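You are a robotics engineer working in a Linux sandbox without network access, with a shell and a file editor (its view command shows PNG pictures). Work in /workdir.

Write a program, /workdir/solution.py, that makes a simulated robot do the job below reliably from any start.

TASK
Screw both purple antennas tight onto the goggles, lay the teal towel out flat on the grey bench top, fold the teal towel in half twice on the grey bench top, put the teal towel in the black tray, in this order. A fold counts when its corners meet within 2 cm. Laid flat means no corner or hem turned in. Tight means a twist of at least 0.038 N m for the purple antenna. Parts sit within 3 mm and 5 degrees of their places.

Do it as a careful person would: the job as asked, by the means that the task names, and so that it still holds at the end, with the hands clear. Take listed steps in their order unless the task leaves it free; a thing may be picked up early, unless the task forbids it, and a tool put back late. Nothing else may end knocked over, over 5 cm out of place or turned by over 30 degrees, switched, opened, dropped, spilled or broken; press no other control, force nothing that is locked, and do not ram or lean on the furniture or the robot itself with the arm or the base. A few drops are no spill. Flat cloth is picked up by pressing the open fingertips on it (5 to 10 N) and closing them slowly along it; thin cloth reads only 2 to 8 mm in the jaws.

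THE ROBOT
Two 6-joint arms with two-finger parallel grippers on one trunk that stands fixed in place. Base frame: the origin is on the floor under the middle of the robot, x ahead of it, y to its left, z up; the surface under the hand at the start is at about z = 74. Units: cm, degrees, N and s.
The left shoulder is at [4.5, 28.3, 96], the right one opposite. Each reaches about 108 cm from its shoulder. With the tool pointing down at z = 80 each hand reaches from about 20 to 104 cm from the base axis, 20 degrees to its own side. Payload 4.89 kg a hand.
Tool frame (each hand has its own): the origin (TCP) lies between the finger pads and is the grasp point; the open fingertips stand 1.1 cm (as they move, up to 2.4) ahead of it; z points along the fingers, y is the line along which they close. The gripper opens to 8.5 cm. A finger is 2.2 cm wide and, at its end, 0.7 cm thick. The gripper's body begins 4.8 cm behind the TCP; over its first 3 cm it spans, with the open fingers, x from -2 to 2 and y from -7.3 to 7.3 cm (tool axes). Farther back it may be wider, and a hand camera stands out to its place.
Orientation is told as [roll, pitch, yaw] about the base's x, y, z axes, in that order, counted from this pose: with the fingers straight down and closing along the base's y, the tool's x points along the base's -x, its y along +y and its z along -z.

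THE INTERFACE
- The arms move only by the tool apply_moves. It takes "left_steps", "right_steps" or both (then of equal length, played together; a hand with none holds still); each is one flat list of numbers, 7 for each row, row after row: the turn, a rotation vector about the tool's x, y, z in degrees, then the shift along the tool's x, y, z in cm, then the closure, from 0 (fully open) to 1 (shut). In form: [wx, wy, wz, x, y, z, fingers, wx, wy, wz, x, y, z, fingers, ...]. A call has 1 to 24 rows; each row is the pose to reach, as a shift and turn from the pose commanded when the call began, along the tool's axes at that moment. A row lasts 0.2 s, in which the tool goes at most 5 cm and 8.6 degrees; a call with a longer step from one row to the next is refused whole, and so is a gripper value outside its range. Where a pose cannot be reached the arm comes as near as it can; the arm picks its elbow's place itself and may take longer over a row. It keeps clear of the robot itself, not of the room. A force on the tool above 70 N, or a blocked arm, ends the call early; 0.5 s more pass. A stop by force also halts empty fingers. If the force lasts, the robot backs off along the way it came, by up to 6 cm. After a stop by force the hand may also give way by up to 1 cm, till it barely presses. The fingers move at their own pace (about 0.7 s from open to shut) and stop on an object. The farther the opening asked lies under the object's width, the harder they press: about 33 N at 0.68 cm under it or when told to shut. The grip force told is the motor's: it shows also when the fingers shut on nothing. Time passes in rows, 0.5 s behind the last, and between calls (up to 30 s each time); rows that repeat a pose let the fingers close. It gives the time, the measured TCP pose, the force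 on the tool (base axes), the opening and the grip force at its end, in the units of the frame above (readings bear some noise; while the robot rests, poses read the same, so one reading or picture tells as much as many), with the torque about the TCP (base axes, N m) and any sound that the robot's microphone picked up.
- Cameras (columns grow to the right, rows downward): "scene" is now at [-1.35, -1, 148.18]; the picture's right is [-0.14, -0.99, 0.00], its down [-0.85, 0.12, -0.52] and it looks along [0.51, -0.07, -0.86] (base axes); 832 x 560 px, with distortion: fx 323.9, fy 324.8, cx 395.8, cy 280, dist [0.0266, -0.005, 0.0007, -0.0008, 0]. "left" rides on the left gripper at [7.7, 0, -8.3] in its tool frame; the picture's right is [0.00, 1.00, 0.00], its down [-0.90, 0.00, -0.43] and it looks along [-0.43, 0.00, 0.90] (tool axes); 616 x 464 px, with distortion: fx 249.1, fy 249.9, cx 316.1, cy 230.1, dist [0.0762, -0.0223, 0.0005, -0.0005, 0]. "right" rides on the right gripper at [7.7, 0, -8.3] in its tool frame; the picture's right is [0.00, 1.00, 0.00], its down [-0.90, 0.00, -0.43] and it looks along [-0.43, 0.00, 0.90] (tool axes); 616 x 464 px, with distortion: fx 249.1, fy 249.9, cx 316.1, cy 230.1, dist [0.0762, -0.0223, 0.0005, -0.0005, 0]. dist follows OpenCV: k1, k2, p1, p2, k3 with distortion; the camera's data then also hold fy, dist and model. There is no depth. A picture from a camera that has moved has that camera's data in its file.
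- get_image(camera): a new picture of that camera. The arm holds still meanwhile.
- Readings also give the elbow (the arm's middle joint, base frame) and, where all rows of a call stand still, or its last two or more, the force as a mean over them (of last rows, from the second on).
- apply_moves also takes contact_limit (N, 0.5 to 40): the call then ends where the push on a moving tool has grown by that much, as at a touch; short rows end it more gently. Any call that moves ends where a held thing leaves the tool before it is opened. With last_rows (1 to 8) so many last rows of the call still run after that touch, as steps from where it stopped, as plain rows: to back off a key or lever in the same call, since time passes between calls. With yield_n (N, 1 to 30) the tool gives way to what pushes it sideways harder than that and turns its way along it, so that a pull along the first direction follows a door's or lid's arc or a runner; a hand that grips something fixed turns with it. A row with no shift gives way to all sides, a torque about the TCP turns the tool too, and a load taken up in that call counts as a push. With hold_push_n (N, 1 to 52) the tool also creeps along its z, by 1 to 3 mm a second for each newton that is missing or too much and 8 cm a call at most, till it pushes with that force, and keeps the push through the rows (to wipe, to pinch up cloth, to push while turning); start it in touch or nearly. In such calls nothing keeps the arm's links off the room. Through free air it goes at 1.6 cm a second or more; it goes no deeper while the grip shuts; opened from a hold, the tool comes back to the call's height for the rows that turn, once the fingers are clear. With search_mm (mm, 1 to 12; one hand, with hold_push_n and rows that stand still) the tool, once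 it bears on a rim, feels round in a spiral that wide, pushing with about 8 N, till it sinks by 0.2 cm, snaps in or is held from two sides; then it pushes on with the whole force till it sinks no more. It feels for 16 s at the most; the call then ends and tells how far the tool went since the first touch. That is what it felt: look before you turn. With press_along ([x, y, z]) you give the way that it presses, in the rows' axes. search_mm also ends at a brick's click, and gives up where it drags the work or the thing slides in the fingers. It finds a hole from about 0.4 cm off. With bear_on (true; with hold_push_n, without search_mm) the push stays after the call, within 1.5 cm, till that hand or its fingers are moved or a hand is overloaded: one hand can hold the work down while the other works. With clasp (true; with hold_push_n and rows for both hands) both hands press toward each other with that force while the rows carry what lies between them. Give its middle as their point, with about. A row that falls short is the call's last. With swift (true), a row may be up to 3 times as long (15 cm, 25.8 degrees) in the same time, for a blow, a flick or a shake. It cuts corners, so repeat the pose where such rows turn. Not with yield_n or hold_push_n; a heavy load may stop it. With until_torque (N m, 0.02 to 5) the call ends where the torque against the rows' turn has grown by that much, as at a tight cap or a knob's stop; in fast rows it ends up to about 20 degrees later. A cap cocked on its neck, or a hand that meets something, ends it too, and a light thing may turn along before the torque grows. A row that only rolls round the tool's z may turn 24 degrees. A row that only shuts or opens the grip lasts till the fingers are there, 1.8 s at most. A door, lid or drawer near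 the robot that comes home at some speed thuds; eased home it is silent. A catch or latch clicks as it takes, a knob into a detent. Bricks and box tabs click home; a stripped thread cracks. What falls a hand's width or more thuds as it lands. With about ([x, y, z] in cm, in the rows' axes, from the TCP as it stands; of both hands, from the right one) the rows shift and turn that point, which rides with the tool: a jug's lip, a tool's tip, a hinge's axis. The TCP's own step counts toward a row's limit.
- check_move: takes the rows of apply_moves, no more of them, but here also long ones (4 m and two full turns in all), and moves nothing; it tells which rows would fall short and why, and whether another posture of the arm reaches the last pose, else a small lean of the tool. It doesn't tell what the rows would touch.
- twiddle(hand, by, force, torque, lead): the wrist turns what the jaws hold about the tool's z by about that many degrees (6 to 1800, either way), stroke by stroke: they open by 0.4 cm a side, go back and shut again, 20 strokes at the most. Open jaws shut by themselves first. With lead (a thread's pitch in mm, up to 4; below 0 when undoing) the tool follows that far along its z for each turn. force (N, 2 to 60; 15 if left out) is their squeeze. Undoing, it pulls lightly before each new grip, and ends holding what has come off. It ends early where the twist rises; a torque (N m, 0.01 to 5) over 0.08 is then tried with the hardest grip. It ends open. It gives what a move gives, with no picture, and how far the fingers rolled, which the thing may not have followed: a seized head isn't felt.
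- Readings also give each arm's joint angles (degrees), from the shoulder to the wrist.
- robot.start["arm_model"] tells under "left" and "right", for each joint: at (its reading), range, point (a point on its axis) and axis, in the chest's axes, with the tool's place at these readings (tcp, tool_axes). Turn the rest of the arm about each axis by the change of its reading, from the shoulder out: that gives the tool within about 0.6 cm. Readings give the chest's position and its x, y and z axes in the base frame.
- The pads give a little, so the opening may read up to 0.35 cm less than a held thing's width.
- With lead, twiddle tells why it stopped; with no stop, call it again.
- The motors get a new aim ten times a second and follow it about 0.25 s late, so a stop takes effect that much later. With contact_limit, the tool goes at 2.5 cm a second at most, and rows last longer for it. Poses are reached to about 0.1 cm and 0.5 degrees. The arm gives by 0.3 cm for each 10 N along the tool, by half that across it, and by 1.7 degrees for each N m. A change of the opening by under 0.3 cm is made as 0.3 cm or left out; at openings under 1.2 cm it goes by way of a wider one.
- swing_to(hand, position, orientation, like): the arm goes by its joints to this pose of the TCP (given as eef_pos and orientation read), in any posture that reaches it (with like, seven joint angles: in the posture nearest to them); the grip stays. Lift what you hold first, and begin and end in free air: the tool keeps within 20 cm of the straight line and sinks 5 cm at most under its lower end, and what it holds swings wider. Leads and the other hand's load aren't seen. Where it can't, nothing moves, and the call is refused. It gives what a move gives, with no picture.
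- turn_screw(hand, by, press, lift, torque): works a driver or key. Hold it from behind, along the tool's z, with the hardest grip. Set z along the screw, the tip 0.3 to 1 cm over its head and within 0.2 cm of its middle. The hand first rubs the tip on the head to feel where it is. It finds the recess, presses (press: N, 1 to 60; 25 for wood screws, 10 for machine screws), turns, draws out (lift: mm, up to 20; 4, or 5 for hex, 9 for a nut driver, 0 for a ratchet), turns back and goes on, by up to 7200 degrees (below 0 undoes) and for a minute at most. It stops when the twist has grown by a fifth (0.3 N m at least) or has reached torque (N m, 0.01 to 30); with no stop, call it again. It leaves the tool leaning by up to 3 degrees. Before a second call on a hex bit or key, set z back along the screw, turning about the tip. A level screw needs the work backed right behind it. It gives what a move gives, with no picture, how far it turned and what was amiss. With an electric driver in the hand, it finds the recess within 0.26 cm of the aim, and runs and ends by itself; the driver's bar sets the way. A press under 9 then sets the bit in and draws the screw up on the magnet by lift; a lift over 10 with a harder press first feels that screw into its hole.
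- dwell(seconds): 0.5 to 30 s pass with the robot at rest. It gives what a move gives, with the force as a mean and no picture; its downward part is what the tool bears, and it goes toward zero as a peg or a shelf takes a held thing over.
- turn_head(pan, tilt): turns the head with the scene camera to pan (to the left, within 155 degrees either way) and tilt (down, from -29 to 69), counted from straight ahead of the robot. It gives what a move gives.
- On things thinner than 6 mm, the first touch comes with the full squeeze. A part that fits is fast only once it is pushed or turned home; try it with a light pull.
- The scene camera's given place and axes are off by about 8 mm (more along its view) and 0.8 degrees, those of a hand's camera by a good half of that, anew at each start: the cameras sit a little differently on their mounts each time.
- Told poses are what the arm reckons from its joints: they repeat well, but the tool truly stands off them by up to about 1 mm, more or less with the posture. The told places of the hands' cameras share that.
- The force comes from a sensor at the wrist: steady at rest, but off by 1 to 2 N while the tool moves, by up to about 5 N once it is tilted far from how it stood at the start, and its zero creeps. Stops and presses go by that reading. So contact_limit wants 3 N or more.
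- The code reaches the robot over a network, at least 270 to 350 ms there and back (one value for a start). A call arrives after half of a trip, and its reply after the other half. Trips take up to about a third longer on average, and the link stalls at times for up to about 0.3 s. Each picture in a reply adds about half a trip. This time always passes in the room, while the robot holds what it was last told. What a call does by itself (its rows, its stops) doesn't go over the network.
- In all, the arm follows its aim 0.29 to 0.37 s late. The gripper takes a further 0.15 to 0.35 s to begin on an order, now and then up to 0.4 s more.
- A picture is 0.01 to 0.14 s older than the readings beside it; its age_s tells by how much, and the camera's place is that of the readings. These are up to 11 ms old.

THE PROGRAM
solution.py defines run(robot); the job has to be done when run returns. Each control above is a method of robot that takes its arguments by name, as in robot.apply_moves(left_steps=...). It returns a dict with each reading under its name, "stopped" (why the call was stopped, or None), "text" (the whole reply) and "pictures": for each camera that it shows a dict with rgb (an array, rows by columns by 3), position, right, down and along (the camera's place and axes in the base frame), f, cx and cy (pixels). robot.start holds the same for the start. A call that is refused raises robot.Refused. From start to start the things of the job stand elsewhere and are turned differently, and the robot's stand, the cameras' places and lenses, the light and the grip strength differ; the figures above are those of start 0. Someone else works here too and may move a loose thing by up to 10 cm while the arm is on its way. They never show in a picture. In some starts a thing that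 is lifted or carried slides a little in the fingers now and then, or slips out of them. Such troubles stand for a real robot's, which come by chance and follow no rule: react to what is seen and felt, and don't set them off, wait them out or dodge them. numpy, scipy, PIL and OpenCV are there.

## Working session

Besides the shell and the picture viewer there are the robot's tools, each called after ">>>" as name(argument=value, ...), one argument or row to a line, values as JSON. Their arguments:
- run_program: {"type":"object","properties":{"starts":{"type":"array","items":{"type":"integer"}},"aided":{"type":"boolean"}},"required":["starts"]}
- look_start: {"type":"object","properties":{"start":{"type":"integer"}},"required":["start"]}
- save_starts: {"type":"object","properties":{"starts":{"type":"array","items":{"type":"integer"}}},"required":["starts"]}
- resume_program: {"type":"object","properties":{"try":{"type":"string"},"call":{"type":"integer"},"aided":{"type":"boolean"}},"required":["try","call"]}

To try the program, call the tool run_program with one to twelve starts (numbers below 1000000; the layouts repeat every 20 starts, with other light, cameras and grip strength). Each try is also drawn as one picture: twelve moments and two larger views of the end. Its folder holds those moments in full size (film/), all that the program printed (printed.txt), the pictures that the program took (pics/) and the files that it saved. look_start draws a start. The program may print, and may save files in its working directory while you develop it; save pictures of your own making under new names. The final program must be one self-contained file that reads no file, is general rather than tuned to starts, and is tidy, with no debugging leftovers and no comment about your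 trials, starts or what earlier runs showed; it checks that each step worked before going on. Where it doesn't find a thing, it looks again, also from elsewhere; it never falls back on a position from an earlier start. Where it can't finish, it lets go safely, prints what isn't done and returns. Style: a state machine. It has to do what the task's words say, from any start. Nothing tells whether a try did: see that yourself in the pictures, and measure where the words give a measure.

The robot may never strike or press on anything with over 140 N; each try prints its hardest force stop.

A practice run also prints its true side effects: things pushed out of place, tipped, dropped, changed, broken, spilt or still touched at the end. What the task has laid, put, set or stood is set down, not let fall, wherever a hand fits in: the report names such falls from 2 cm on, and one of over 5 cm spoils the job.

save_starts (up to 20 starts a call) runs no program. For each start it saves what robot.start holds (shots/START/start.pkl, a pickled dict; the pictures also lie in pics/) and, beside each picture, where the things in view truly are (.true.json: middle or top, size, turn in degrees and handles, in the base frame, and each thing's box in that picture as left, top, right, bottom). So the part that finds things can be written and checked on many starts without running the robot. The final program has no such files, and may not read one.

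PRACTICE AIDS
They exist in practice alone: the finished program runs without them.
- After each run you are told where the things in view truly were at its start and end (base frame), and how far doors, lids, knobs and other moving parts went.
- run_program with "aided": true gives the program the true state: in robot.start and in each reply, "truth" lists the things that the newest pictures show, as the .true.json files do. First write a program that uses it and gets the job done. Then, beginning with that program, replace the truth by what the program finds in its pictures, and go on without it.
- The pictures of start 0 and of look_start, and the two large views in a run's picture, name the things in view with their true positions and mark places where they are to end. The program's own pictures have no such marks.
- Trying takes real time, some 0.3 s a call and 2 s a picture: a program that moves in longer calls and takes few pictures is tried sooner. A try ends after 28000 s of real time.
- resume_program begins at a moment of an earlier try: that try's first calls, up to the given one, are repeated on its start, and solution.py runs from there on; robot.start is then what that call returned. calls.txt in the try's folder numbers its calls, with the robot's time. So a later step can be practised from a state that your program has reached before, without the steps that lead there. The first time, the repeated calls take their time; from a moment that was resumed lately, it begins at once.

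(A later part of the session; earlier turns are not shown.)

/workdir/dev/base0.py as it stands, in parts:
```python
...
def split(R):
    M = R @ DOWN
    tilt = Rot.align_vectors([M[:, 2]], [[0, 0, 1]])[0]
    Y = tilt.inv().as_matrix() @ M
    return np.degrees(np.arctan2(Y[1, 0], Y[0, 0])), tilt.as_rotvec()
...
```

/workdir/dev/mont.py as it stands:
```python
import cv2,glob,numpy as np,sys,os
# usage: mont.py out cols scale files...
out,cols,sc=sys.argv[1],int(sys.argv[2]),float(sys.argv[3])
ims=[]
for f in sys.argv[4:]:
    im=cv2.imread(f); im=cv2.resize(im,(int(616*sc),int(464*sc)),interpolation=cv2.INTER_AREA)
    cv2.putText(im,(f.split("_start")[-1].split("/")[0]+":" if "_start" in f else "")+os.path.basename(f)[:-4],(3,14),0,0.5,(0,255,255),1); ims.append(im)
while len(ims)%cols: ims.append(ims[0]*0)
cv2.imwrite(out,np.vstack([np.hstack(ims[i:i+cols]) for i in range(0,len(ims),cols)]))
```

View /workdir/v/a.png

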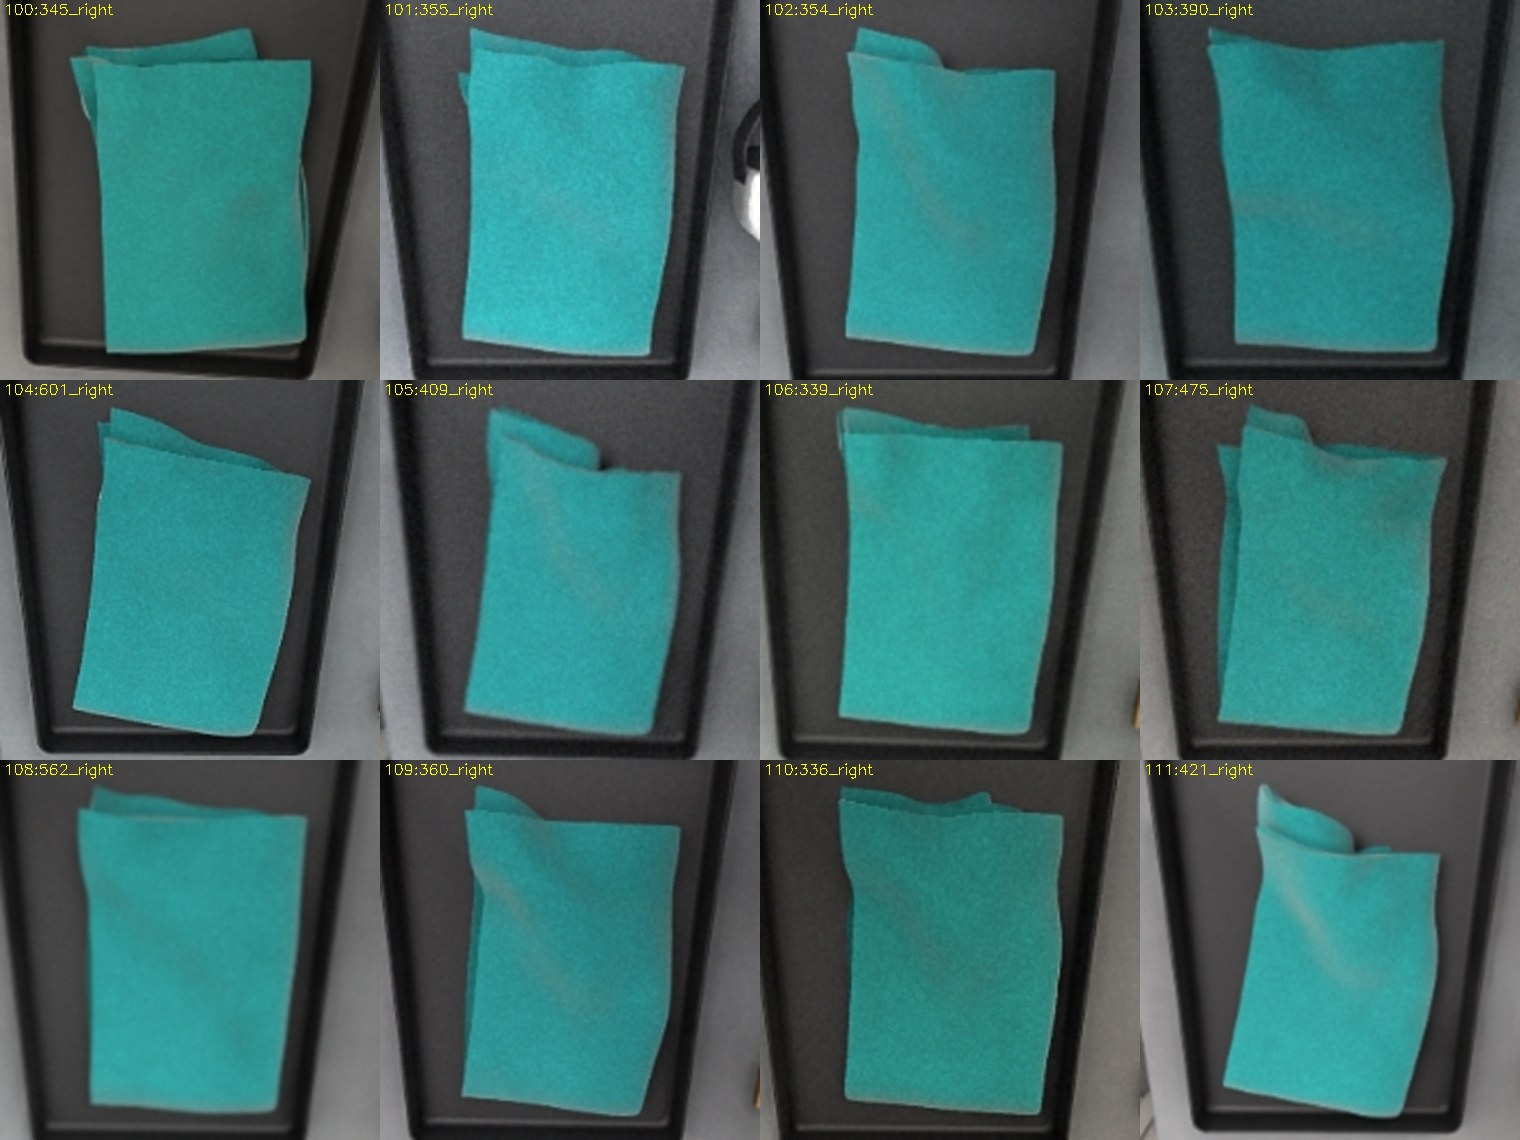

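View /workdir/v/b.png

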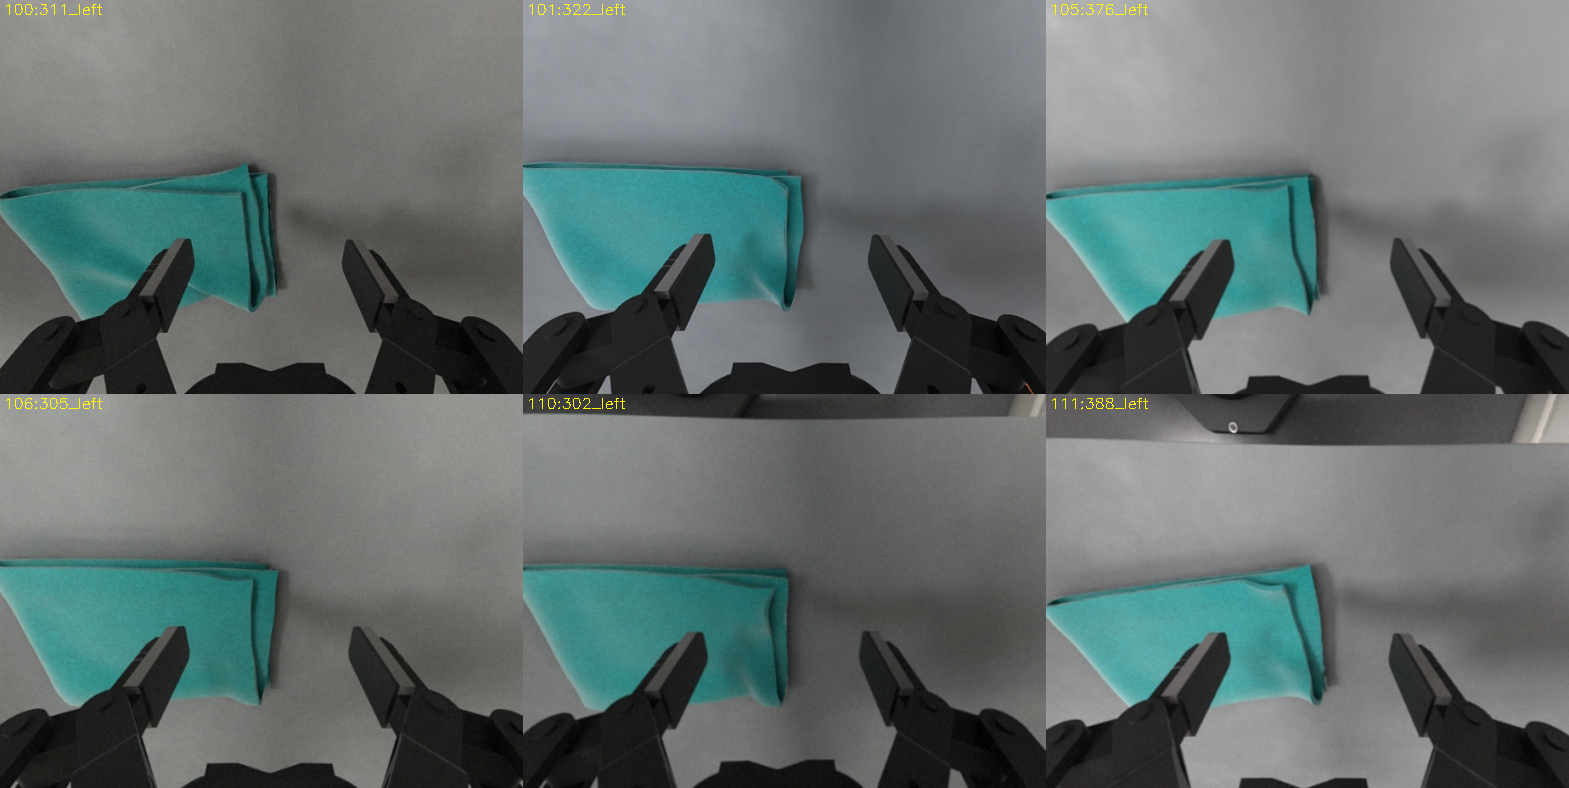

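```bash
cd /workdir; for d in runs/068_start1*; do echo "== $d"; grep -B7 -E '^FOLD1' $d/log.txt | grep -E '^(PQ|TAUT|UNDER|FOLD1)' | cut -c1-150; grep -E '^(START|PICK|GRIP|LAID|FOLD2)' $d/log.txt | cut -c1-100; done
```

```text
== runs/068_start100
PQ left 0 1 ang 90 w 0.35 along -0.1 lat 0.0 z -2.2 t 499.8
PQ right 0 1 ang 90 w 0.47 along -1.0 lat 0.0 z -0.5 t 499.8
TAUT 41.3 -> 41.7 [0.5 1.4 2.2] [0.35, 0.47]
UNDER Ln(14.0 21.0 7.8) Lf(8.2 19.8 0.3) Rn(13.3 -21.5 9.4) Rf(11.8 -23.8 0.8) m44.9 (0.52, 83.8)
FOLD1 Ln(-1.4 20.7 1.1) Lf(-1.5 20.9 0.3) Rn(0.8 -21.0 2.9) Rf(2.1 -22.8 0.7) m43.8 (0.51, 76.9)
START C(0.1 0.7 0.3) D(-0.1 0.8 1.1) B(-41.8 -0.0 2.9) A(-43.7 1.1 0.7) max 43.8 (0.51, 76.9) F 1.1
PICK C(43.5 -0.4 0.3) D(43.3 -0.3 1.1) B(1.6 -1.2 2.9) A(-0.3 0.0 0.7) max 43.8 (0.51, 76.9) F 0.8
GRIP C(43.1 -0.5 0.3) D(42.9 -0.3 1.1) B(4.0 -1.5 2.7) A(2.3 0.5 3.2) max 40.8 (0.49, 78.5) F 0.6
LAID C(-0.1 -0.6 0.3) D(-0.1 -0.6 0.9) B(-1.6 -1.5 1.5) A(-3.8 -0.1 3.1) max 3.7 (0.26, 78.5) F 1.1
FOLD2 C(-0.0 -0.6 0.3) D(-0.1 -0.7 0.9) B(-1.8 -1.7 0.7) A(-2.3 0.2 2.6) max 2.4 (0.27, 78.3) F 1.3
== runs/068_start101
PQ left 0 1 ang 90 w 0.29 along -0.1 lat -0.1 z -1.9 t 539.3
PQ right 0 1 ang 90 w 0.29 along -0.1 lat 0.1 z -2.1 t 539.3
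TAUT 42.2 -> 42.6 [-0.   0.3  1.3] [0.29, 0.29]
UNDER Ln(13.9 21.4 8.0) Lf(7.5 21.7 0.5) Rn(13.9 -21.4 7.7) Rf(8.1 -21.9 0.7) m43.7 (0.58, 82.8)
FOLD1 Ln(-0.1 21.4 1.2) Lf(-0.3 21.0 0.3) Rn(0.2 -21.2 0.8) Rf(0.5 -22.7 0.3) m44.1 (0.53, 75.9)
START C(-0.7 0.3 0.3) D(-0.3 0.5 1.2) B(-42.9 0.1 0.8) A(-44.4 0.4 0.3) max 44.1 (0.53, 75.9) F 0.4
PICK C(43.4 -0.0 0.3) D(43.8 0.2 1.2) B(1.2 -0.3 0.8) A(-0.3 -0.0 0.3) max 44.1 (0.53, 75.9) F 1.5
GRIP C(43.0 -0.2 0.3) D(43.3 0.2 1.1) B(3.2 -0.0 4.8) A(2.8 1.4 3.5) max 40.5 (0.48, 79.5) F 1.6
LAID C(-0.4 -0.6 0.3) D(-0.0 -0.3 0.9) B(-2.8 -0.7 4.3) A(-3.4 1.0 3.5) max 3.6 (0.26, 79.1) F 3.9
FOLD2 C(-0.4 -0.6 0.3) D(0.1 -0.2 0.8) B(0.8 -0.5 1.8) A(-0.4 0.0 2.8) max 1.3 (0.28, 78.0) F 1.2
== runs/068_start102
PQ left 0 1 ang 90 w 0.32 along -0.4 lat -0.0 z -1.8 t 517.5
PQ right 0 1 ang 90 w 0.24 along -0.2 lat -0.1 z -2.1 t 517.5
TAUT 42.1 -> 42.5 [0.2 0.8 1.8] [0.32, 0.24]
UNDER Ln(13.8 21.6 8.1) Lf(10.1 23.3 0.3) Rn(13.9 -21.5 7.7) Rf(7.3 -20.3 0.9) m45.0 (0.56, 83.4)
FOLD1 Ln(1.6 21.4 1.5) Lf(1.5 21.1 0.3) Rn(-1.3 -21.4 1.0) Rf(-1.3 -22.6 0.7) m44.1 (0.52, 76.0)
START C(-0.3 -0.1 0.3) D(0.0 0.0 1.5) B(-42.9 0.0 1.0) A(-44.1 0.1 0.7) max 44.1 (0.52, 76.0) F 0.6
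PICK C(43.6 -0.4 0.3) D(43.9 -0.3 1.5) B(1.0 -0.3 1.0) A(-0.2 -0.2 0.7) max 44.1 (0.52, 76.0) F 1.0
GRIP C(43.3 -0.4 0.3) D(43.6 -0.1 1.5) B(3.1 0.7 4.8) A(2.9 0.5 4.6) max 40.7 (0.48, 79.2) F 1.9
LAID C(-0.3 -0.4 0.4) D(0.0 0.1 1.7) B(-3.2 0.4 4.5) A(-3.4 -0.1 4.0) max 3.4 (0.26, 78.7) F 4.6
FOLD2 C(-0.3 -0.4 0.3) D(0.1 -0.1 1.1) B(0.5 -0.2 1.7) A(-0.3 -0.1 2.3) max 0.9 (0.27, 77.2) F 1.2
== runs/068_start103
PQ left 0 1 ang 90 w 0.23 along -0.1 lat -0.0 z -2.1 t 602.5
PQ right 0 1 ang 90 w 0.47 along -0.2 lat -0.0 z -2.2 t 602.5
TAUT 42.1 -> 42.5 [-0.2 -0.   0.8] [0.23, 0.47]
UNDER Ln(14.0 21.3 7.8) Lf(7.3 21.5 0.3) Rn(13.9 -21.3 7.7) Rf(8.1 -22.2 0.3) m43.9 (0.58, 82.4)
FOLD1 Ln(-0.2 21.3 1.0) Lf(-0.4 21.0 0.3) Rn(0.5 -21.4 0.9) Rf(0.7 -22.6 0.3) m43.9 (0.53, 75.9)
START C(-0.5 -0.1 0.3) D(-0.2 0.1 1.0) B(-42.9 -0.1 0.9) A(-44.1 0.0 0.3) max 43.9 (0.53, 75.9) F 0.
PICK C(43.5 -0.2 0.3) D(43.8 -0.0 1.0) B(1.1 -0.3 0.9) A(-0.1 -0.1 0.3) max 43.9 (0.53, 75.9) F 1.6
GRIP C(43.2 -0.2 0.3) D(43.4 0.2 0.9) B(3.0 0.2 4.8) A(2.7 0.7 4.4) max 40.7 (0.49, 79.2) F 1.3
LAID C(-0.2 -0.5 0.3) D(0.0 -0.2 0.8) B(-3.2 -0.3 4.7) A(-3.5 0.1 4.4) max 3.5 (0.26, 78.9) F 2.2
FOLD2 C(-0.2 -0.5 0.3) D(0.0 -0.2 0.8) B(0.3 -0.5 1.9) A(-1.3 -0.3 2.6) max 1.6 (0.26, 77.5) F 1.3
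== runs/068_start104
PQ left 0 1 ang 90 w 0.36 along -0.2 lat -0.0 z -2.3 t 546.6
PQ right 0 1 ang 90 w 0.53 along -1.1 lat 0.0 z -0.8 t 546.6
TAUT 41.2 -> 41.6 [0.5 0.7 2.2] [0.36, 0.53]
UNDER Ln(13.8 20.9 7.6) Lf(8.2 19.5 0.3) Rn(13.3 -21.6 9.2) Rf(12.0 -24.0 0.3) m44.9 (0.52, 83.8)
FOLD1 Ln(-1.5 20.5 1.1) Lf(-1.8 20.9 0.3) Rn(1.0 -21.1 2.7) Rf(2.3 -22.7 0.3) m43.8 (0.51, 76.9)
PQ left 0 1 ang 90 w 0.24 along -0.1 lat -0.1 z -2.2 t 1059.0
PQ right 0 1 ang 90 w 0.48 along -0.3 lat 0.0 z -1.6 t 1059.0
TAUT 42.1 -> 42.5 [-0.2 -0.   1.7] [0.24, 0.48]
UNDER Ln(13.9 21.3 7.7) Lf(7.2 21.5 0.3) Rn(13.8 -21.5 8.3) Rf(8.1 -22.1 0.6) m43.8 (0.57, 82.9)
FOLD1 Ln(-0.3 21.3 1.0) Lf(-0.6 21.0 0.3) Rn(0.3 -21.1 1.6) Rf(0.6 -22.6 0.3) m43.9 (0.52, 75.9)
START C(0.2 0.3 0.3) D(-0.2 0.5 1.1) B(-41.9 -0.5 2.7) A(-43.6 0.6 0.3) max 43.8 (0.51, 76.9) F 0.4
PICK C(43.6 -0.4 0.3) D(43.1 -0.2 1.1) B(1.5 -1.2 2.7) A(-0.2 -0.1 0.3) max 43.8 (0.51, 76.9) F 0.6
GRIP C(42.8 -0.7 0.3) D(42.5 -0.4 1.1) B(1.9 -1.1 4.5) A(2.6 0.8 3.8) max 40.9 (0.48, 78.9) F 0.9
LAID C(-0.1 -0.7 0.3) D(-0.4 -1.0 0.8) B(-2.3 -1.7 4.0) A(-3.6 0.3 3.5) max 3.6 (0.27, 78.7) F 1.2
FOLD2 C(-0.1 -0.7 0.3) D(-0.4 -1.1 0.8) B(-1.1 -2.1 1.1) A(-1.8 0.9 2.4) max 3.1 (0.27, 78.4) F 1.3
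START C(-0.4 -0.1 0.3) D(-0.1 0.2 1.0) B(-42.5 -0.3 1.6) A(-44.1 -0.0 0.3) max 43.9 (0.52, 75.9) F 2
PICK C(43.5 -0.3 0.3) D(43.8 -0.0 1.0) B(1.4 -0.5 1.6) A(-0.1 -0.2 0.3) max 43.9 (0.52, 75.9) F 0.9
GRIP C(43.1 -0.4 0.3) D(43.3 0.1 1.0) B(3.2 0.3 4.9) A(2.4 0.4 3.9) max 40.9 (0.49, 79.3) F 1.2
LAID C(-0.1 -0.6 0.3) D(-0.1 -0.1 1.2) B(-3.0 -0.1 4.6) A(-3.7 -0.2 3.4) max 3.6 (0.26, 78.8) F 1.2
FOLD2 C(-0.1 -0.6 0.3) D(0.0 -0.2 0.8) B(0.4 -0.5 1.4) A(-1.3 -0.5 2.5) max 1.7 (0.27, 77.4) F 1.6
== runs/068_start105
PQ left 0 1 ang 90 w 0.25 along -0.1 lat -0.0 z -2.2 t 624.1
PQ right 0 1 ang 90 w 0.25 along -0.2 lat 0.1 z -1.6 t 624.1
TAUT 42.4 -> 42.8 [-0.   0.2  2.2] [0.25, 0.25]
UNDER Ln(13.9 21.5 7.7) Lf(7.8 21.0 0.3) Rn(13.9 -21.4 8.3) Rf(9.9 -22.7 1.3) m44.4 (0.55, 83.4)
FOLD1 Ln(-0.9 21.3 0.9) Lf(-1.1 21.0 0.3) Rn(0.8 -21.3 1.6) Rf(1.2 -22.7 0.9) m44.1 (0.51, 76.1)
START C(-0.8 0.2 0.3) D(-0.5 0.4 0.9) B(-43.1 -0.3 1.6) A(-44.5 0.1 0.9) max 44.1 (0.51, 76.1) F 0.9
PICK C(43.6 0.0 0.3) D(43.9 0.2 0.9) B(1.2 -0.5 1.6) A(-0.2 -0.2 0.9) max 44.1 (0.51, 76.1) F 1.2
GRIP C(42.9 -0.2 0.3) D(43.2 0.1 0.8) B(3.4 0.0 4.8) A(2.9 0.1 3.7) max 40.3 (0.49, 79.3) F 1.9
LAID C(-0.3 -0.5 0.3) D(-0.1 -0.2 0.8) B(-2.5 -0.3 4.2) A(-3.4 -0.3 2.5) max 3.3 (0.26, 78.8) F 2.4
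FOLD2 C(-0.2 -0.5 0.3) D(0.1 -0.3 0.8) B(-0.4 -0.6 1.2) A(-2.1 -0.2 2.2) max 2.1 (0.27, 77.2) F 1.6
== runs/068_start106
PQ left 0 1 ang 90 w 0.25 along -0.1 lat 0.0 z -2.1 t 498.6
PQ right 0 1 ang 90 w 0.45 along -0.2 lat 0.0 z -1.4 t 498.6
TAUT 42.3 -> 42.7 [-0.1  0.4  1.1] [0.25, 0.45]
UNDER Ln(13.9 21.6 7.8) Lf(8.1 22.2 0.3) Rn(13.9 -21.5 8.5) Rf(7.5 -21.3 1.0) m44.1 (0.57, 82.5)
FOLD1 Ln(0.5 21.5 0.7) Lf(0.3 21.0 0.3) Rn(-0.4 -21.0 1.9) Rf(-0.0 -22.5 0.9) m44.0 (0.51, 76.2)
START C(-0.8 0.5 0.3) D(-0.3 0.7 0.7) B(-42.8 -0.1 1.9) A(-44.3 0.3 0.9) max 44.0 (0.51, 76.2) F 1.1
PICK C(43.3 0.1 0.3) D(43.8 0.3 0.7) B(1.3 -0.5 1.9) A(-0.2 -0.1 0.9) max 44.0 (0.51, 76.2) F 0.7
GRIP C(42.7 0.0 0.3) D(43.2 0.3 0.8) B(3.0 1.4 5.6) A(2.7 0.2 3.9) max 40.5 (0.48, 79.6) F 1.4
LAID C(-0.3 -0.3 0.3) D(0.3 -0.0 1.0) B(-3.2 0.9 5.5) A(-3.3 -0.5 3.2) max 3.6 (0.28, 79.5) F 3.9
FOLD2 C(-0.2 -0.3 0.3) D(0.3 -0.0 0.7) B(0.7 -0.0 1.1) A(-1.3 0.2 2.2) max 2.0 (0.28, 77.0) F 1.0
== runs/068_start107
PQ left 0 1 ang 90 w 0.00 along 1.7 lat -0.6 z -1.7 t 502.2
PQ right 0 1 ang 90 w 0.23 along -0.2 lat -0.0 z -2.2 t 502.2
PQ left 1 1 ang 90 w 0.44 along -1.3 lat -0.0 z -0.1 t 521.4
TAUT 40.9 -> 41.3 [1.4 2.2 3.9] [0.44, 0.23]
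UNDER Ln(13.0 21.5 9.8) Lf(9.5 22.9 0.3) Rn(13.9 -20.7 7.8) Rf(7.8 -20.7 0.7) m43.8 (0.55, 83.8)
FOLD1 Ln(-0.8 21.5 2.9) Lf(0.5 20.8 0.3) Rn(-1.4 -19.8 0.8) Rf(-0.6 -22.6 0.7) m44.1 (0.5, 76.9)
PQ left 0 1 ang 90 w 0.37 along 0.3 lat -0.0 z -2.1 t 784.5
PQ right 0 1 ang 90 w 0.53 along -0.5 lat -0.0 z -1.5 t 784.5
TAUT 42.2 -> 43.1 [-0.2  0.4  0.6  1.2] [0.37, 0.53]
UNDER Ln(14.2 21.3 7.9) Lf(7.6 21.5 0.3) Rn(13.7 -21.8 8.5) Rf(8.8 -22.1 1.1) m43.7 (0.56, 83.1)
FOLD1 Ln(-0.1 21.3 1.1) Lf(-0.7 20.8 0.3) Rn(0.3 -21.3 1.8) Rf(0.7 -22.8 0.7) m44.1 (0.51, 76.1)
START C(-1.1 0.1 0.3) D(-0.6 0.7 1.1) B(-43.2 -0.3 1.8) A(-44.7 0.0 0.7) max 44.1 (0.51, 76.1) F 0.4
PICK C(43.3 -0.2 0.3) D(43.8 0.4 1.1) B(1.2 -0.6 1.8) A(-0.3 -0.3 0.7) max 44.1 (0.51, 76.1) F 1.0
GRIP C(42.8 -0.3 0.3) D(43.3 0.3 1.0) B(3.9 -0.3 4.4) A(2.6 0.1 3.5) max 40.6 (0.48, 79.3) F 1.1
LAID C(-0.5 -0.8 0.3) D(-0.1 -0.4 0.7) B(-1.9 -0.3 4.2) A(-3.7 -0.2 3.1) max 3.6 (0.26, 79.0) F 1.2
FOLD2 C(-0.5 -0.8 0.3) D(-0.2 -0.4 0.6) B(0.2 -0.8 1.1) A(-1.2 0.4 2.7) max 1.8 (0.27, 78.0) F 1.4
== runs/068_start108
PQ left 0 1 ang 90 w 0.28 along -0.2 lat 0.0 z -1.7 t 621.0
PQ right 0 1 ang 90 w 0.23 along -0.1 lat -0.1 z -2.2 t 621.0
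TAUT 42.5 -> 42.9 [0.6 1.  2. ] [0.28, 0.23]
UNDER Ln(13.9 21.7 8.3) Lf(9.8 23.0 0.7) Rn(13.9 -21.5 7.7) Rf(7.8 -20.6 0.9) m44.7 (0.55, 83.4)
FOLD1 Ln(1.0 21.3 1.5) Lf(0.9 21.1 0.4) Rn(-1.1 -21.4 1.0) Rf(-0.8 -22.6 0.8) m43.9 (0.52, 76.0)
PQ left 0 1 ang 90 w 0.32 along -0.1 lat -0.0 z -2.2 t 926.5
PQ right 0 1 ang 90 w 0.37 along -0.1 lat -0.0 z -2.1 t 926.5
TAUT 42.2 -> 42.6 [0.8 1.3 2.2] [0.28, 0.37]
UNDER Ln(14.0 21.5 7.8) Lf(7.0 21.2 0.3) Rn(14.0 -21.3 7.7) Rf(9.5 -22.5 0.3) m44.2 (0.57, 82.6)
FOLD1 Ln(-0.7 21.3 0.7) Lf(-1.4 20.8 0.3) Rn(1.5 -21.5 1.1) Rf(1.4 -22.8 0.3) m44.1 (0.52, 76.0)
START C(-0.5 0.4 0.4) D(-0.3 0.4 1.5) B(-43.0 0.3 1.0) A(-44.2 0.6 0.8) max 43.9 (0.52, 76.0) F 0.9
PICK C(43.5 -0.3 0.4) D(43.7 -0.2 1.5) B(1.0 -0.4 1.0) A(-0.2 -0.0 0.8) max 43.9 (0.52, 76.0) F 1.2
GRIP C(43.2 -0.3 0.5) D(43.3 -0.3 1.3) B(3.3 0.1 4.6) A(2.9 0.6 4.4) max 40.4 (0.48, 79.7) F 1.4
LAID C(-0.0 -0.2 0.5) D(-0.3 -0.3 1.1) B(-2.9 -0.3 4.1) A(-3.3 0.1 4.0) max 3.3 (0.26, 79.0) F 3.2
FOLD2 C(-0.0 -0.2 0.5) D(-0.4 -0.4 1.0) B(2.8 0.3 0.3) A(-1.3 0.1 2.3) max 4.1 (0.28, 77.2) F 2.0
START C(-0.8 0.4 0.3) D(-0.4 1.1 0.7) B(-43.2 0.5 1.1) A(-44.5 0.3 0.3) max 44.1 (0.52, 76.0) F 1.3
PICK C(43.5 0.1 0.3) D(44.0 0.8 0.7) B(1.1 0.2 1.1) A(-0.2 0.0 0.3) max 44.1 (0.52, 76.0) F 1.6
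GRIP C(43.0 -0.0 0.3) D(43.5 0.7 0.7) B(3.1 -0.2 4.2) A(2.8 1.3 4.0) max 40.7 (0.49, 79.5) F 1.3
LAID C(-0.2 -0.5 0.3) D(0.2 0.3 0.6) B(-3.1 -0.7 4.2) A(-3.4 0.9 4.0) max 3.6 (0.25, 79.0) F 2.7
FOLD2 C(-0.2 -0.5 0.3) D(0.3 0.2 0.6) B(0.5 -0.2 2.0) A(-0.2 -0.1 2.4) max 0.8 (0.27, 77.4) F 0.9
== runs/068_start109
PQ left 0 1 ang 90 w 0.36 along -0.4 lat -0.0 z -1.8 t 548.9
PQ right 0 1 ang 90 w 0.20 along -0.0 lat 0.0 z -1.2 t 548.9
TAUT 41.9 -> 42.8 [0.6 1.2 1.4 2. ] [0.36, 0.2]
UNDER Ln(13.6 21.8 8.1) Lf(8.3 22.9 0.4) Rn(14.0 -21.3 8.7) Rf(6.7 -20.8 0.9) m44.6 (0.57, 83.0)
FOLD1 Ln(1.2 21.3 1.6) Lf(1.0 21.1 0.5) Rn(-0.8 -21.2 1.4) Rf(-0.6 -22.7 0.6) m44.0 (0.52, 76.1)
START C(-0.4 -0.2 0.5) D(-0.1 0.0 1.6) B(-42.7 0.0 1.4) A(-44.2 0.3 0.6) max 44.0 (0.52, 76.1) F 1.2
PICK C(43.5 -0.6 0.5) D(43.8 -0.4 1.6) B(1.2 -0.3 1.4) A(-0.3 -0.1 0.6) max 44.0 (0.52, 76.1) F 0.9
GRIP C(43.1 -0.6 0.5) D(43.4 -0.3 1.6) B(3.1 0.2 4.8) A(2.7 0.5 4.3) max 40.7 (0.49, 79.0) F 1.8
LAID C(-0.2 -0.5 0.3) D(-0.0 -0.3 1.6) B(-2.8 -0.2 4.4) A(-3.4 0.2 3.9) max 3.4 (0.26, 78.8) F 1.5
FOLD2 C(-0.3 -0.6 0.4) D(-0.0 -0.3 1.5) B(0.2 -0.4 2.1) A(-1.0 0.3 2.6) max 1.3 (0.27, 77.3) F 1.2
== runs/068_start110
PQ left 0 1 ang 90 w 0.48 along -0.4 lat -0.0 z -1.3 t 469.7
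PQ right 0 1 ang 90 w 0.24 along -0.1 lat 0.0 z -2.2 t 469.7
TAUT 42.3 -> 42.7 [0.3 0.6 1.6] [0.48, 0.24]
UNDER Ln(13.9 21.5 8.5) Lf(6.8 21.4 0.3) Rn(13.9 -21.4 7.7) Rf(7.6 -22.1 0.9) m44.1 (0.57, 82.5)
FOLD1 Ln(0.0 21.0 1.7) Lf(-0.4 20.9 0.3) Rn(0.3 -21.4 1.0) Rf(0.6 -22.7 0.8) m43.7 (0.52, 76.0)
START C(-0.1 -0.2 0.3) D(-0.0 0.2 1.7) B(-42.4 0.2 1.0) A(-43.7 0.5 0.8) max 43.7 (0.52, 76.0) F 0.5
PICK C(43.4 -0.8 0.3) D(43.5 -0.4 1.7) B(1.1 -0.4 1.0) A(-0.2 -0.1 0.8) max 43.7 (0.52, 76.0) F 1.2
GRIP C(43.2 -0.7 0.3) D(43.3 -0.2 1.6) B(3.4 -0.2 4.7) A(2.8 0.6 4.3) max 40.5 (0.47, 79.0) F 1.0
LAID C(0.0 -0.4 0.3) D(0.0 -0.0 1.6) B(-2.6 -0.6 4.1) A(-3.4 0.2 3.8) max 3.5 (0.25, 78.8) F 2.7
FOLD2 C(0.0 -0.4 0.3) D(0.1 -0.0 1.5) B(0.2 -0.2 2.1) A(-1.0 0.5 2.5) max 1.4 (0.27, 77.3) F 0.8
== runs/068_start111
PQ left 0 1 ang 90 w 0.00 along 1.4 lat -0.5 z -2.2 t 621.0
PQ right 0 1 ang 90 w 0.56 along -1.1 lat -0.1 z -1.1 t 621.0
PQ left 1 1 ang 90 w 0.19 along -0.1 lat -0.9 z -4.1 t 637.4
TAUT 40.3 -> 41.7 [0.7 0.8 1.2 1.6 2.8] [0.19, 0.61]
UNDER Ln(12.8 19.8 6.4) Lf(6.3 18.9 0.9) Rn(13.4 -21.6 8.9) Rf(11.4 -24.5 0.3) m44.3 (0.54, 83.0)
FOLD1 Ln(-4.0 18.8 0.9) Lf(-3.8 19.6 0.5) Rn(1.9 -21.3 2.5) Rf(2.3 -22.5 0.3) m42.5 (0.51, 76.5)
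START C(-1.0 -0.4 0.5) D(-1.7 -0.7 0.9) B(-42.3 -0.5 2.5) A(-43.5 -0.3 0.3) max 42.5 (0.51, 76.5) F 
PICK C(42.4 -0.3 0.5) D(41.6 -0.6 0.9) B(1.1 -0.4 2.5) A(-0.2 -0.2 0.3) max 42.5 (0.51, 76.5) F 2.1
GRIP C(42.5 -0.2 0.5) D(41.8 -0.3 1.0) B(3.5 -0.9 4.1) A(1.6 0.7 3.1) max 40.8 (0.48, 79.1) F 1.4
LAID C(-0.3 -0.6 0.6) D(-0.5 -0.6 1.2) B(-1.7 -0.4 4.1) A(-4.7 0.1 3.5) max 4.5 (0.27, 78.6) F 1.9
FOLD2 C(-0.3 -0.6 0.3) D(-0.4 -0.6 0.9) B(-0.1 -1.1 1.3) A(-2.3 -0.3 3.3) max 2.3 (0.27, 77.5) F 1.2
```

```bash
cd /workdir; cat dev/e48.py; cat src/e_site.py | sed -n 60,170p
```

```text
def run(robot):
    global P
    order = [0, 1, 3, 7, 10, 13, 17, 2, 4, 5, 8, 11, 9, 19, 12, 6, 14, 15, 18, 16]; V = order.index(layout(robot.start))
    P = dict(s=0.6, low=(2.4, 2.8)[V % 2], short=-0.5, across=-0.4, open=4.6, bite=(3.8, 3.8, 3.0, 3.0, 3.8, 3.8, 3.8)[V % 7], slack=(4.0, 3.0, 4.0), pat=0,
             corner=-1 if V < 5 else 1, drag=(0, 3)[V % 2] * (V < 5), slow=V >= 4)
    log(P)
    job = Job(robot); job.MOST_SETBACKS = 3
    A, site, W = job.arms, job.site, job.cloth
    def prepare():
        for h in HANDS: A.calibrate(h)
        A.move(job.cloth.park(LEFT)); site.survey(); job.antennas = 1; job.undone = list(STEPS[1:])
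        job.place = site.teal.mean(axis=0) if len(site.teal) else job.cloth.lane(); log("SITE", site.near, site.right, site.front, job.place)
        return job.inspect
    sp = job.spread
    def spread(): return sp() if A.reading["t"] < 200 else None
    if V < 7:
        job.prepare, job.spread = prepare, spread
        rt = job.retrieve
        def retrieve(): return rt() if A.reading["t"] < 200 else None
        job.retrieve = retrieve
    else:
        def inspect(): return None
        job.inspect = inspect
        ex = job.examine
        def examine(): return ex() if A.reading["t"] < 300 else None
        job.examine = examine
    try: job.run()
    except Exception as e:
        import traceback; log(traceback.format_exc()); print("EXC", e)
        fit = cv2.filter2D(plan, -1, kernel, borderType=cv2.BORDER_CONSTANT)
        guesses.append((fit.max(), *places.reshape(-1, 2)[fit.argmax()], bearing))
    _, *middle, bearing = max(guesses)
    sides = sorted(map(share, view.look_up(black, tray_rim(middle, bearing, -0.2), z + TRAY_HEIGHT)))
    return (np.array(middle), float(bearing)) if sides[1] > 0.55 and max(guesses)[0] > 0.33 else None


def find_front(view, z, behind):
    """The x, short of a place on the bench, at which the floor gives way to the lighter top all along."""
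    places = grid(behind + (-34.0, 18.0), 32.0, 0.25)
    plan = view.look_up(np.log(view.light), places, z)
    steps = np.median(np.nan_to_num(plan[4:] - plan[:-4]), axis=1)
    k = int(np.argmax(ndimage.uniform_filter1d(steps, 3)))
    return float(places[k + 2, 0, 0]) if steps[k] > 0.12 else None


def find_paint(view, name, z):
    """The places that a large thing of this paint covers."""
    places = grid(view.position[:2], 60.0, 0.5)
    return places[ndimage.binary_opening(view.look_up(view.paint(name), places, z + 1.8) > 0.5, np.ones((4, 4)))]


def find_caps(view, z, goggles):
    """The places of the antennas that are not on the goggles."""
    return [view.on_plane(spot, z + CAP_WIDTH / 2)[0] for spot in view.spots("purple", 20)
            if all(norm(view.on_plane(spot, z + SEATED_FOOT + CAP_OVER_FOOT)[0] - stud) > 1.6 for stud in goggles.studs)]


class Site:
    """Finds the bench and the things that stand on it, and the lane that they leave for the towel."""

    LOOKOUTS = ((37, -20), (52, -40), (66, -25), (42, 0), (42, -55), (62, -55), (62, 0), (80, -25), (32, -15))

    def __init__(self, arms):
        self.arms, self.z = arms, BENCH_ABOUT
        self.parking = {LEFT: (42.0, 50.0), RIGHT: (45.0, -28.0)}

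    def views(self, near=None, height=33.0):
        """The right hand's pictures, first of a likely place, then from one lookout after the other."""
        arms = self.arms
        for place in ([] if near is None else [near]) + list(self.LOOKOUTS):
            pose = arms.upright(RIGHT, at(place, self.z + height), 0.0, 0.0 if arms.holds(RIGHT) else JAW_MAX)
            risen = arms.aim[RIGHT].but(at(arms.aim[RIGHT].position, max(arms.aim[RIGHT].position[2], self.z + 14.0)))
            arms.move({RIGHT: [risen, pose]})
            yield arms.view(RIGHT)

    def search(self, what, find, near=None, height=33.0):
        for view in self.views(near, height):
            found = find(view)
            if found is not None:
                return found
        raise Setback(what + " cannot be seen")

    def survey(self):
        goggles = front = tray = None
        wood = teal = np.zeros((0, 2))
        caps = []
        for count, view in enumerate(self.views()):
            goggles, tray = goggles or find_goggles(view, self.z), tray or find_tray(view, self.z)
            if goggles:
                front = front or find_front(view, self.z, goggles.middle)
                wood = max(wood, [place for place in find_paint(view, "wood", self.z) if norm(place - goggles.middle) < 40.0], key=len)
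                teal = max(teal, find_paint(view, "teal", self.z), key=len)
                caps = max(caps, find_caps(view, self.z, goggles), key=len)
            if goggles and front and tray and (count > 1 or len(wood) > 100 and len(caps) >= len(goggles.bare)):
                break
        else:
            raise Setback("the goggles, the tray or the bench's edge cannot be seen")
        self.goggles, self.front, (self.tray, self.tray_heading) = goggles, front, tray
        self.wood, self.teal, self.caps = wood, teal, caps
        self.near = max(front + 3.5, 37.0)
        self.right = max(self.obstacles()[:, 1].max() + 10.0, -8.0)
        self.parking[RIGHT] = (45.0, min(-28.0, self.right - 35.0))

    def find_tray_again(self):
        """Look at the tray from right above it."""
        self.tray, self.tray_heading = self.search("the tray", lambda view: find_tray(view, self.z), self.tray - (1.0, 0.0))

    def in_tray(self, places):
        inside = np.abs((places - self.tray) @ np.array([heading(self.tray_heading), heading(self.tray_heading + 90.0)]).T)
        return bool(np.all(inside < (TRAY_LONG / 2 + 0.5, TRAY_SHORT / 2 + 0.5)))

    def obstacles(self):
        return np.vstack([self.goggles.outline(), *self.wood, *tray_rim(self.tray, self.tray_heading)])

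    def clearance(self, place):
        return float(np.linalg.norm(self.obstacles() - place, axis=1).min())

    def free_spot(self):
        """A place behind the other things at which the right hand has room to lean to either side."""
        others = np.vstack([self.obstacles(), self.teal, *self.caps])
        spots = [np.array([self.front + depth, self.tray[1] + aside]) for depth in range(36, 56, 2) for aside in range(0, 26, 2)]
        spots = [spot for spot in spots if self.arms.reaches(RIGHT, at(spot + (3.0, 0.0), self.z + 16.0))]
        if not spots:
            raise Setback("no free place of the bench is within reach")
        return max(spots, key=lambda spot: min(np.linalg.norm(others - spot, axis=1).min(), 10.0)
                   - 0.05 * norm(spot - self.goggles.middle))

    def feel_top(self, place):
        """Learn the bench's height by touching it."""
        arms = self.arms
        above = arms.upright(RIGHT, at(place, self.z + 14.0), 0.0, 0.0)
        arms.move({RIGHT: [above, above.but(at(place, self.z + TIP_SHUT + 2.0))]})
        touched = arms.touch(RIGHT, 4.0)
        z = arms.measured(RIGHT).position[2] - TIP_SHUT
        arms.move({RIGHT: above})
        if not touched:
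            raise Setback("the bench's top was not felt")
        self.z = z
```

```bash
cd /workdir; for s in 100 104 111 107 101 103 105 106; do echo == $s; grep -m1 -B9 -A6 'STATE fold_once' runs/068_start$s/log.txt | grep -E '^(PQ|LOOK|TAUT|  press)' | cut -c1-150; done; tail -5 runs/068_start100/calls.txt; grep -n 'get_image' runs/068_start100/calls.txt | tail -18
```

```text
== 100
  press ['-0.02 4.7', '-0.02 2.1']
  press ['-0.11 6.5', '-0.24 8.0']
PQ left 0 1 ang 90 w 0.23 along -0.1 lat 0.0 z -2.2 t 461.4
PQ right 0 1 ang 90 w 0.20 along 0.9 lat 0.0 z -0.5 t 461.4
TAUT 42.2 -> 43.6 [0.3 0.4 0.9 1.  2.7] [0.23, 0.2]
LOOK [54.2 30. ] ([[39.1, 9.3, 75.3], [68.4, 8.4, 74.3], [68.1, 52.3, 74.7], [39.0, 51.9, 74.3]], 0.99, 75.3)
  press ['-0.02 4.4', '-0.02 1.4']
  press ['-0.13 7.1', '-0.28 7.3']
PQ left 0 1 ang 90 w 0.35 along -0.1 lat 0.0 z -2.2 t 499.8
PQ right 0 1 ang 90 w 0.47 along -1.0 lat 0.0 z -0.5 t 499.8
TAUT 41.3 -> 41.7 [0.5 1.4 2.2] [0.35, 0.47]
== 104
  press ['-0.01 3.0', '-0.01 3.9']
  press ['-0.19 6.1', '-0.14 6.4']
PQ left 0 1 ang 90 w 0.24 along -0.1 lat -0.0 z -2.2 t 509.7
PQ right 0 1 ang 90 w 0.53 along -0.4 lat 0.0 z -1.5 t 509.7
TAUT 42.1 -> 42.5 [0.2 0.7 1.3] [0.24, 0.48]
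LOOK [57.5 16.5] ([[41.9, -4.6, 75.1], [70.9, -5.3, 74.4], [71.0, 38.5, 74.3], [41.9, 38.0, 74.3]], 0.98, 75.2)
  press ['-0.01 3.3', '-0.01 0.2']
  press ['-0.17 8.7', '-0.33 7.2']
PQ left 0 1 ang 90 w 0.36 along -0.2 lat -0.0 z -2.3 t 546.6
PQ right 0 1 ang 90 w 0.53 along -1.1 lat 0.0 z -0.8 t 546.6
TAUT 41.2 -> 41.6 [0.5 0.7 2.2] [0.36, 0.53]
== 111
  press ['0.00 0.6', '0.00 1.9']
  press ['-0.30 5.5', '-0.23 6.6']
PQ right 0 1 ang 90 w 0.64 along -1.3 lat 0.0 z -2.0 t 582.9
PQ left 0 1 ang 90 w 0.29 along -0.1 lat 0.0 z -2.1 t 582.9
TAUT 41.1 -> 41.0 [0.8 2.1] [0.24, 0.64]
LOOK [60.8 13.1] ([[48.1, -8.7, 74.3], [76.4, -7.5, 74.3], [75.5, 34.4, 74.3], [46.7, 34.8, 74.3]], 0.95, 75.1)
  press ['0.00 0.3', '0.00 7.6']
  press ['-0.31 8.3', '0.06 6.4']
PQ left 0 1 ang 90 w 0.00 along 1.4 lat -0.5 z -2.2 t 621.0
PQ right 0 1 ang 90 w 0.56 along -1.1 lat -0.1 z -1.1 t 621.0
  press ['0.00 8.7']
== 107
  press ['0.04 1.6', '0.04 -0.2']
  press ['-0.21 5.7', '-0.30 5.7']
PQ right 0 1 ang 99 w 0.44 along -0.4 lat 0.1 z -2.2 t 463.3
PQ left 0 1 ang 54 w 0.28 along -0.3 lat 0.1 z -0.1 t 463.3
TAUT 41.8 -> 42.7 [-0.  -0.   0.2  1. ] [0.28, 0.39]
LOOK [57.  24.3] ([[70.6, 2.1, 74.3], [41.4, 2.2, 74.3], [43.8, 45.9, 74.8], [72.7, 44.2, 74.8]], 0.97, 75.0)
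  press ['0.04 1.6', '0.04 0.4']
  press ['-0.21 8.0', '-0.27 7.6']
PQ left 0 1 ang 90 w 0.00 along 1.7 lat -0.6 z -1.7 t 502.2
PQ right 0 1 ang 90 w 0.23 along -0.2 lat -0.0 z -2.2 t 502.2
  press ['0.04 11.4']
  press ['0.28 5.6']
== 101
  press ['-0.03 1.9', '-0.03 0.5']
  press ['-0.26 6.1', '-0.33 9.0']
PQ right 0 1 ang 97 w 0.24 along -0.2 lat -0.0 z -2.1 t 501.0
PQ left 0 1 ang 81 w 0.56 along 0.1 lat 0.1 z -1.9 t 501.0
TAUT 42.5 -> 43.4 [-0.1  0.3  0.9  2. ] [0.51, 0.24]
LOOK [53.4 14.4] ([[69.2, 34.5, 74.9], [41.9, 36.2, 74.9], [37.4, -7.2, 74.3], [66.9, -7.7, 74.4]], 0.95, 76.4)
  press ['-0.03 4.6', '-0.03 2.3']
  press ['-0.12 8.0', '-0.24 8.6']
PQ left 0 1 ang 90 w 0.29 along -0.1 lat -0.1 z -1.9 t 539.3
PQ right 0 1 ang 90 w 0.29 along -0.1 lat 0.1 z -2.1 t 539.3
TAUT 42.2 -> 42.6 [-0.   0.3  1.3] [0.29, 0.29]
== 103
  press ['-0.01 3.2', '-0.01 3.1']
  press ['-0.18 9.0', '-0.18 5.6']
PQ right 0 1 ang 61 w 0.44 along -1.1 lat 0.0 z -0.7 t 560.8
PQ left 0 1 ang 98 w 0.23 along -0.0 lat 0.0 z -1.0 t 560.8
TAUT 39.6 -> 42.5 [0.3 0.4 0.8 0.6 0.6 0.3 1.2 1.8] [0.23, 0.39]
LOOK [57.3 15.8] ([[70.7, 37.0, 75.1], [41.3, 37.5, 74.3], [44.2, -6.2, 74.3], [73.1, -4.4, 74.4]], 0.96, 75.1)
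  press ['-0.01 6.3', '-0.01 3.7']
  press ['-0.02 6.2', '-0.15 6.2']
PQ left 0 1 ang 90 w 0.23 along -0.1 lat -0.0 z -2.1 t 602.5
PQ right 0 1 ang 90 w 0.47 along -0.2 lat -0.0 z -2.2 t 602.5
TAUT 42.1 -> 42.5 [-0.2 -0.   0.8] [0.23, 0.47]
== 105
  press ['-0.03 3.3', '-0.03 4.9']
  press ['-0.19 6.9', '-0.11 4.5']
  press ['-0.17 6.6', '-0.21 7.0']
PQ right 0 1 ang 90 w 0.25 along -0.1 lat 0.0 z -2.1 t 584.7
PQ left 0 1 ang 90 w 0.20 along 0.4 lat 0.0 z 0.3 t 584.7
TAUT 41.3 -> 42.7 [0.2 0.4 0.2 1.  1.6] [0.2, 0.25]
LOOK [51.5 26.8] ([[37.7, 4.8, 74.3], [66.8, 5.8, 74.3], [66.5, 48.3, 74.9], [37.4, 48.5, 74.3]], 0.97, 74.9)
  press ['-0.03 1.2', '-0.03 1.1']
  press ['-0.30 8.2', '-0.30 6.9']
PQ left 0 1 ang 90 w 0.25 along -0.1 lat -0.0 z -2.2 t 624.1
PQ right 0 1 ang 90 w 0.25 along -0.2 lat 0.1 z -1.6 t 624.1
TAUT 42.4 -> 42.8 [-0.   0.2  2.2] [0.25, 0.25]
== 106
  press ['-0.02 0.5', '-0.02 0.1']
  press ['-0.32 5.0', '-0.34 9.3']
PQ right 0 1 ang 101 w 0.25 along -0.2 lat 0.0 z -2.1 t 458.2
PQ left 0 1 ang 82 w 0.53 along 0.9 lat 0.0 z -0.4 t 458.2
TAUT 39.6 -> 41.5 [-0.1  0.4  0.2  0.1  0.2  1.2] [0.33, 0.25]
LOOK [51.8 25.4] ([[37.2, 3.5, 74.3], [66.3, 3.9, 74.3], [66.9, 46.3, 74.8], [38.0, 47.3, 74.4]], 0.98, 75.0)
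  press ['-0.02 2.9', '-0.02 3.0']
  press ['-0.20 9.8', '-0.20 8.1']
PQ left 0 1 ang 90 w 0.25 along -0.1 lat 0.0 z -2.1 t 498.6
PQ right 0 1 ang 90 w 0.45 along -0.2 lat 0.0 z -1.4 t 498.6
TAUT 42.3 -> 42.7 [-0.1  0.4  1.1] [0.25, 0.45]
299 642.6 s dwell
300 644.3 s apply_moves
301 645.5 s apply_moves
302 646.6 s apply_moves
303 648.5 s apply_moves
208:208 446.4 s get_image
210:210 449.9 s get_image
211:211 450.4 s get_image
228:228 484.5 s get_image
230:230 488.1 s get_image
231:231 488.6 s get_image
243:243 511.1 s get_image
244:244 511.6 s get_image
249:249 521.6 s get_image
252:252 529.5 s get_image
260:260 546.6 s get_image
267:267 563.6 s get_image
269:269 566.2 s get_image
271:271 570.9 s get_image
274:274 575.9 s get_image
277:277 582.3 s get_image
297:297 640.4 s get_image
298:298 641.1 s get_image
```

```bash
cd /workdir; f() { t=$(grep -m1 'STATE fold_once' runs/068_start$1/log.txt | awk '{print $4}'); python3 - "$1" "$t" "$2" <<'E'
import sys,glob,json
s,t,h=sys.argv[1],float(sys.argv[2]),sys.argv[3]
calls=[l.split() for l in open(f'runs/068_start{s}/calls.txt')]
g=[c for c in calls if c[3]=='get_image']
k=[i for i,c in enumerate(g) if float(c[1])>t+1][0]
p=sorted(glob.glob(f'runs/068_start{s}/pics/*.png')); p=[x for x in p if not x.split('/')[-1].startswith('000')]
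print([x for x in p[k:k+2] if h in x][0])
E
}; python3 dev/mont.py v/a.png 3 0.85 $(f 100 right) $(f 104 right) $(f 111 right) $(f 111 left) $(f 107 left) $(f 103 right)
```

```text
(no output)
```

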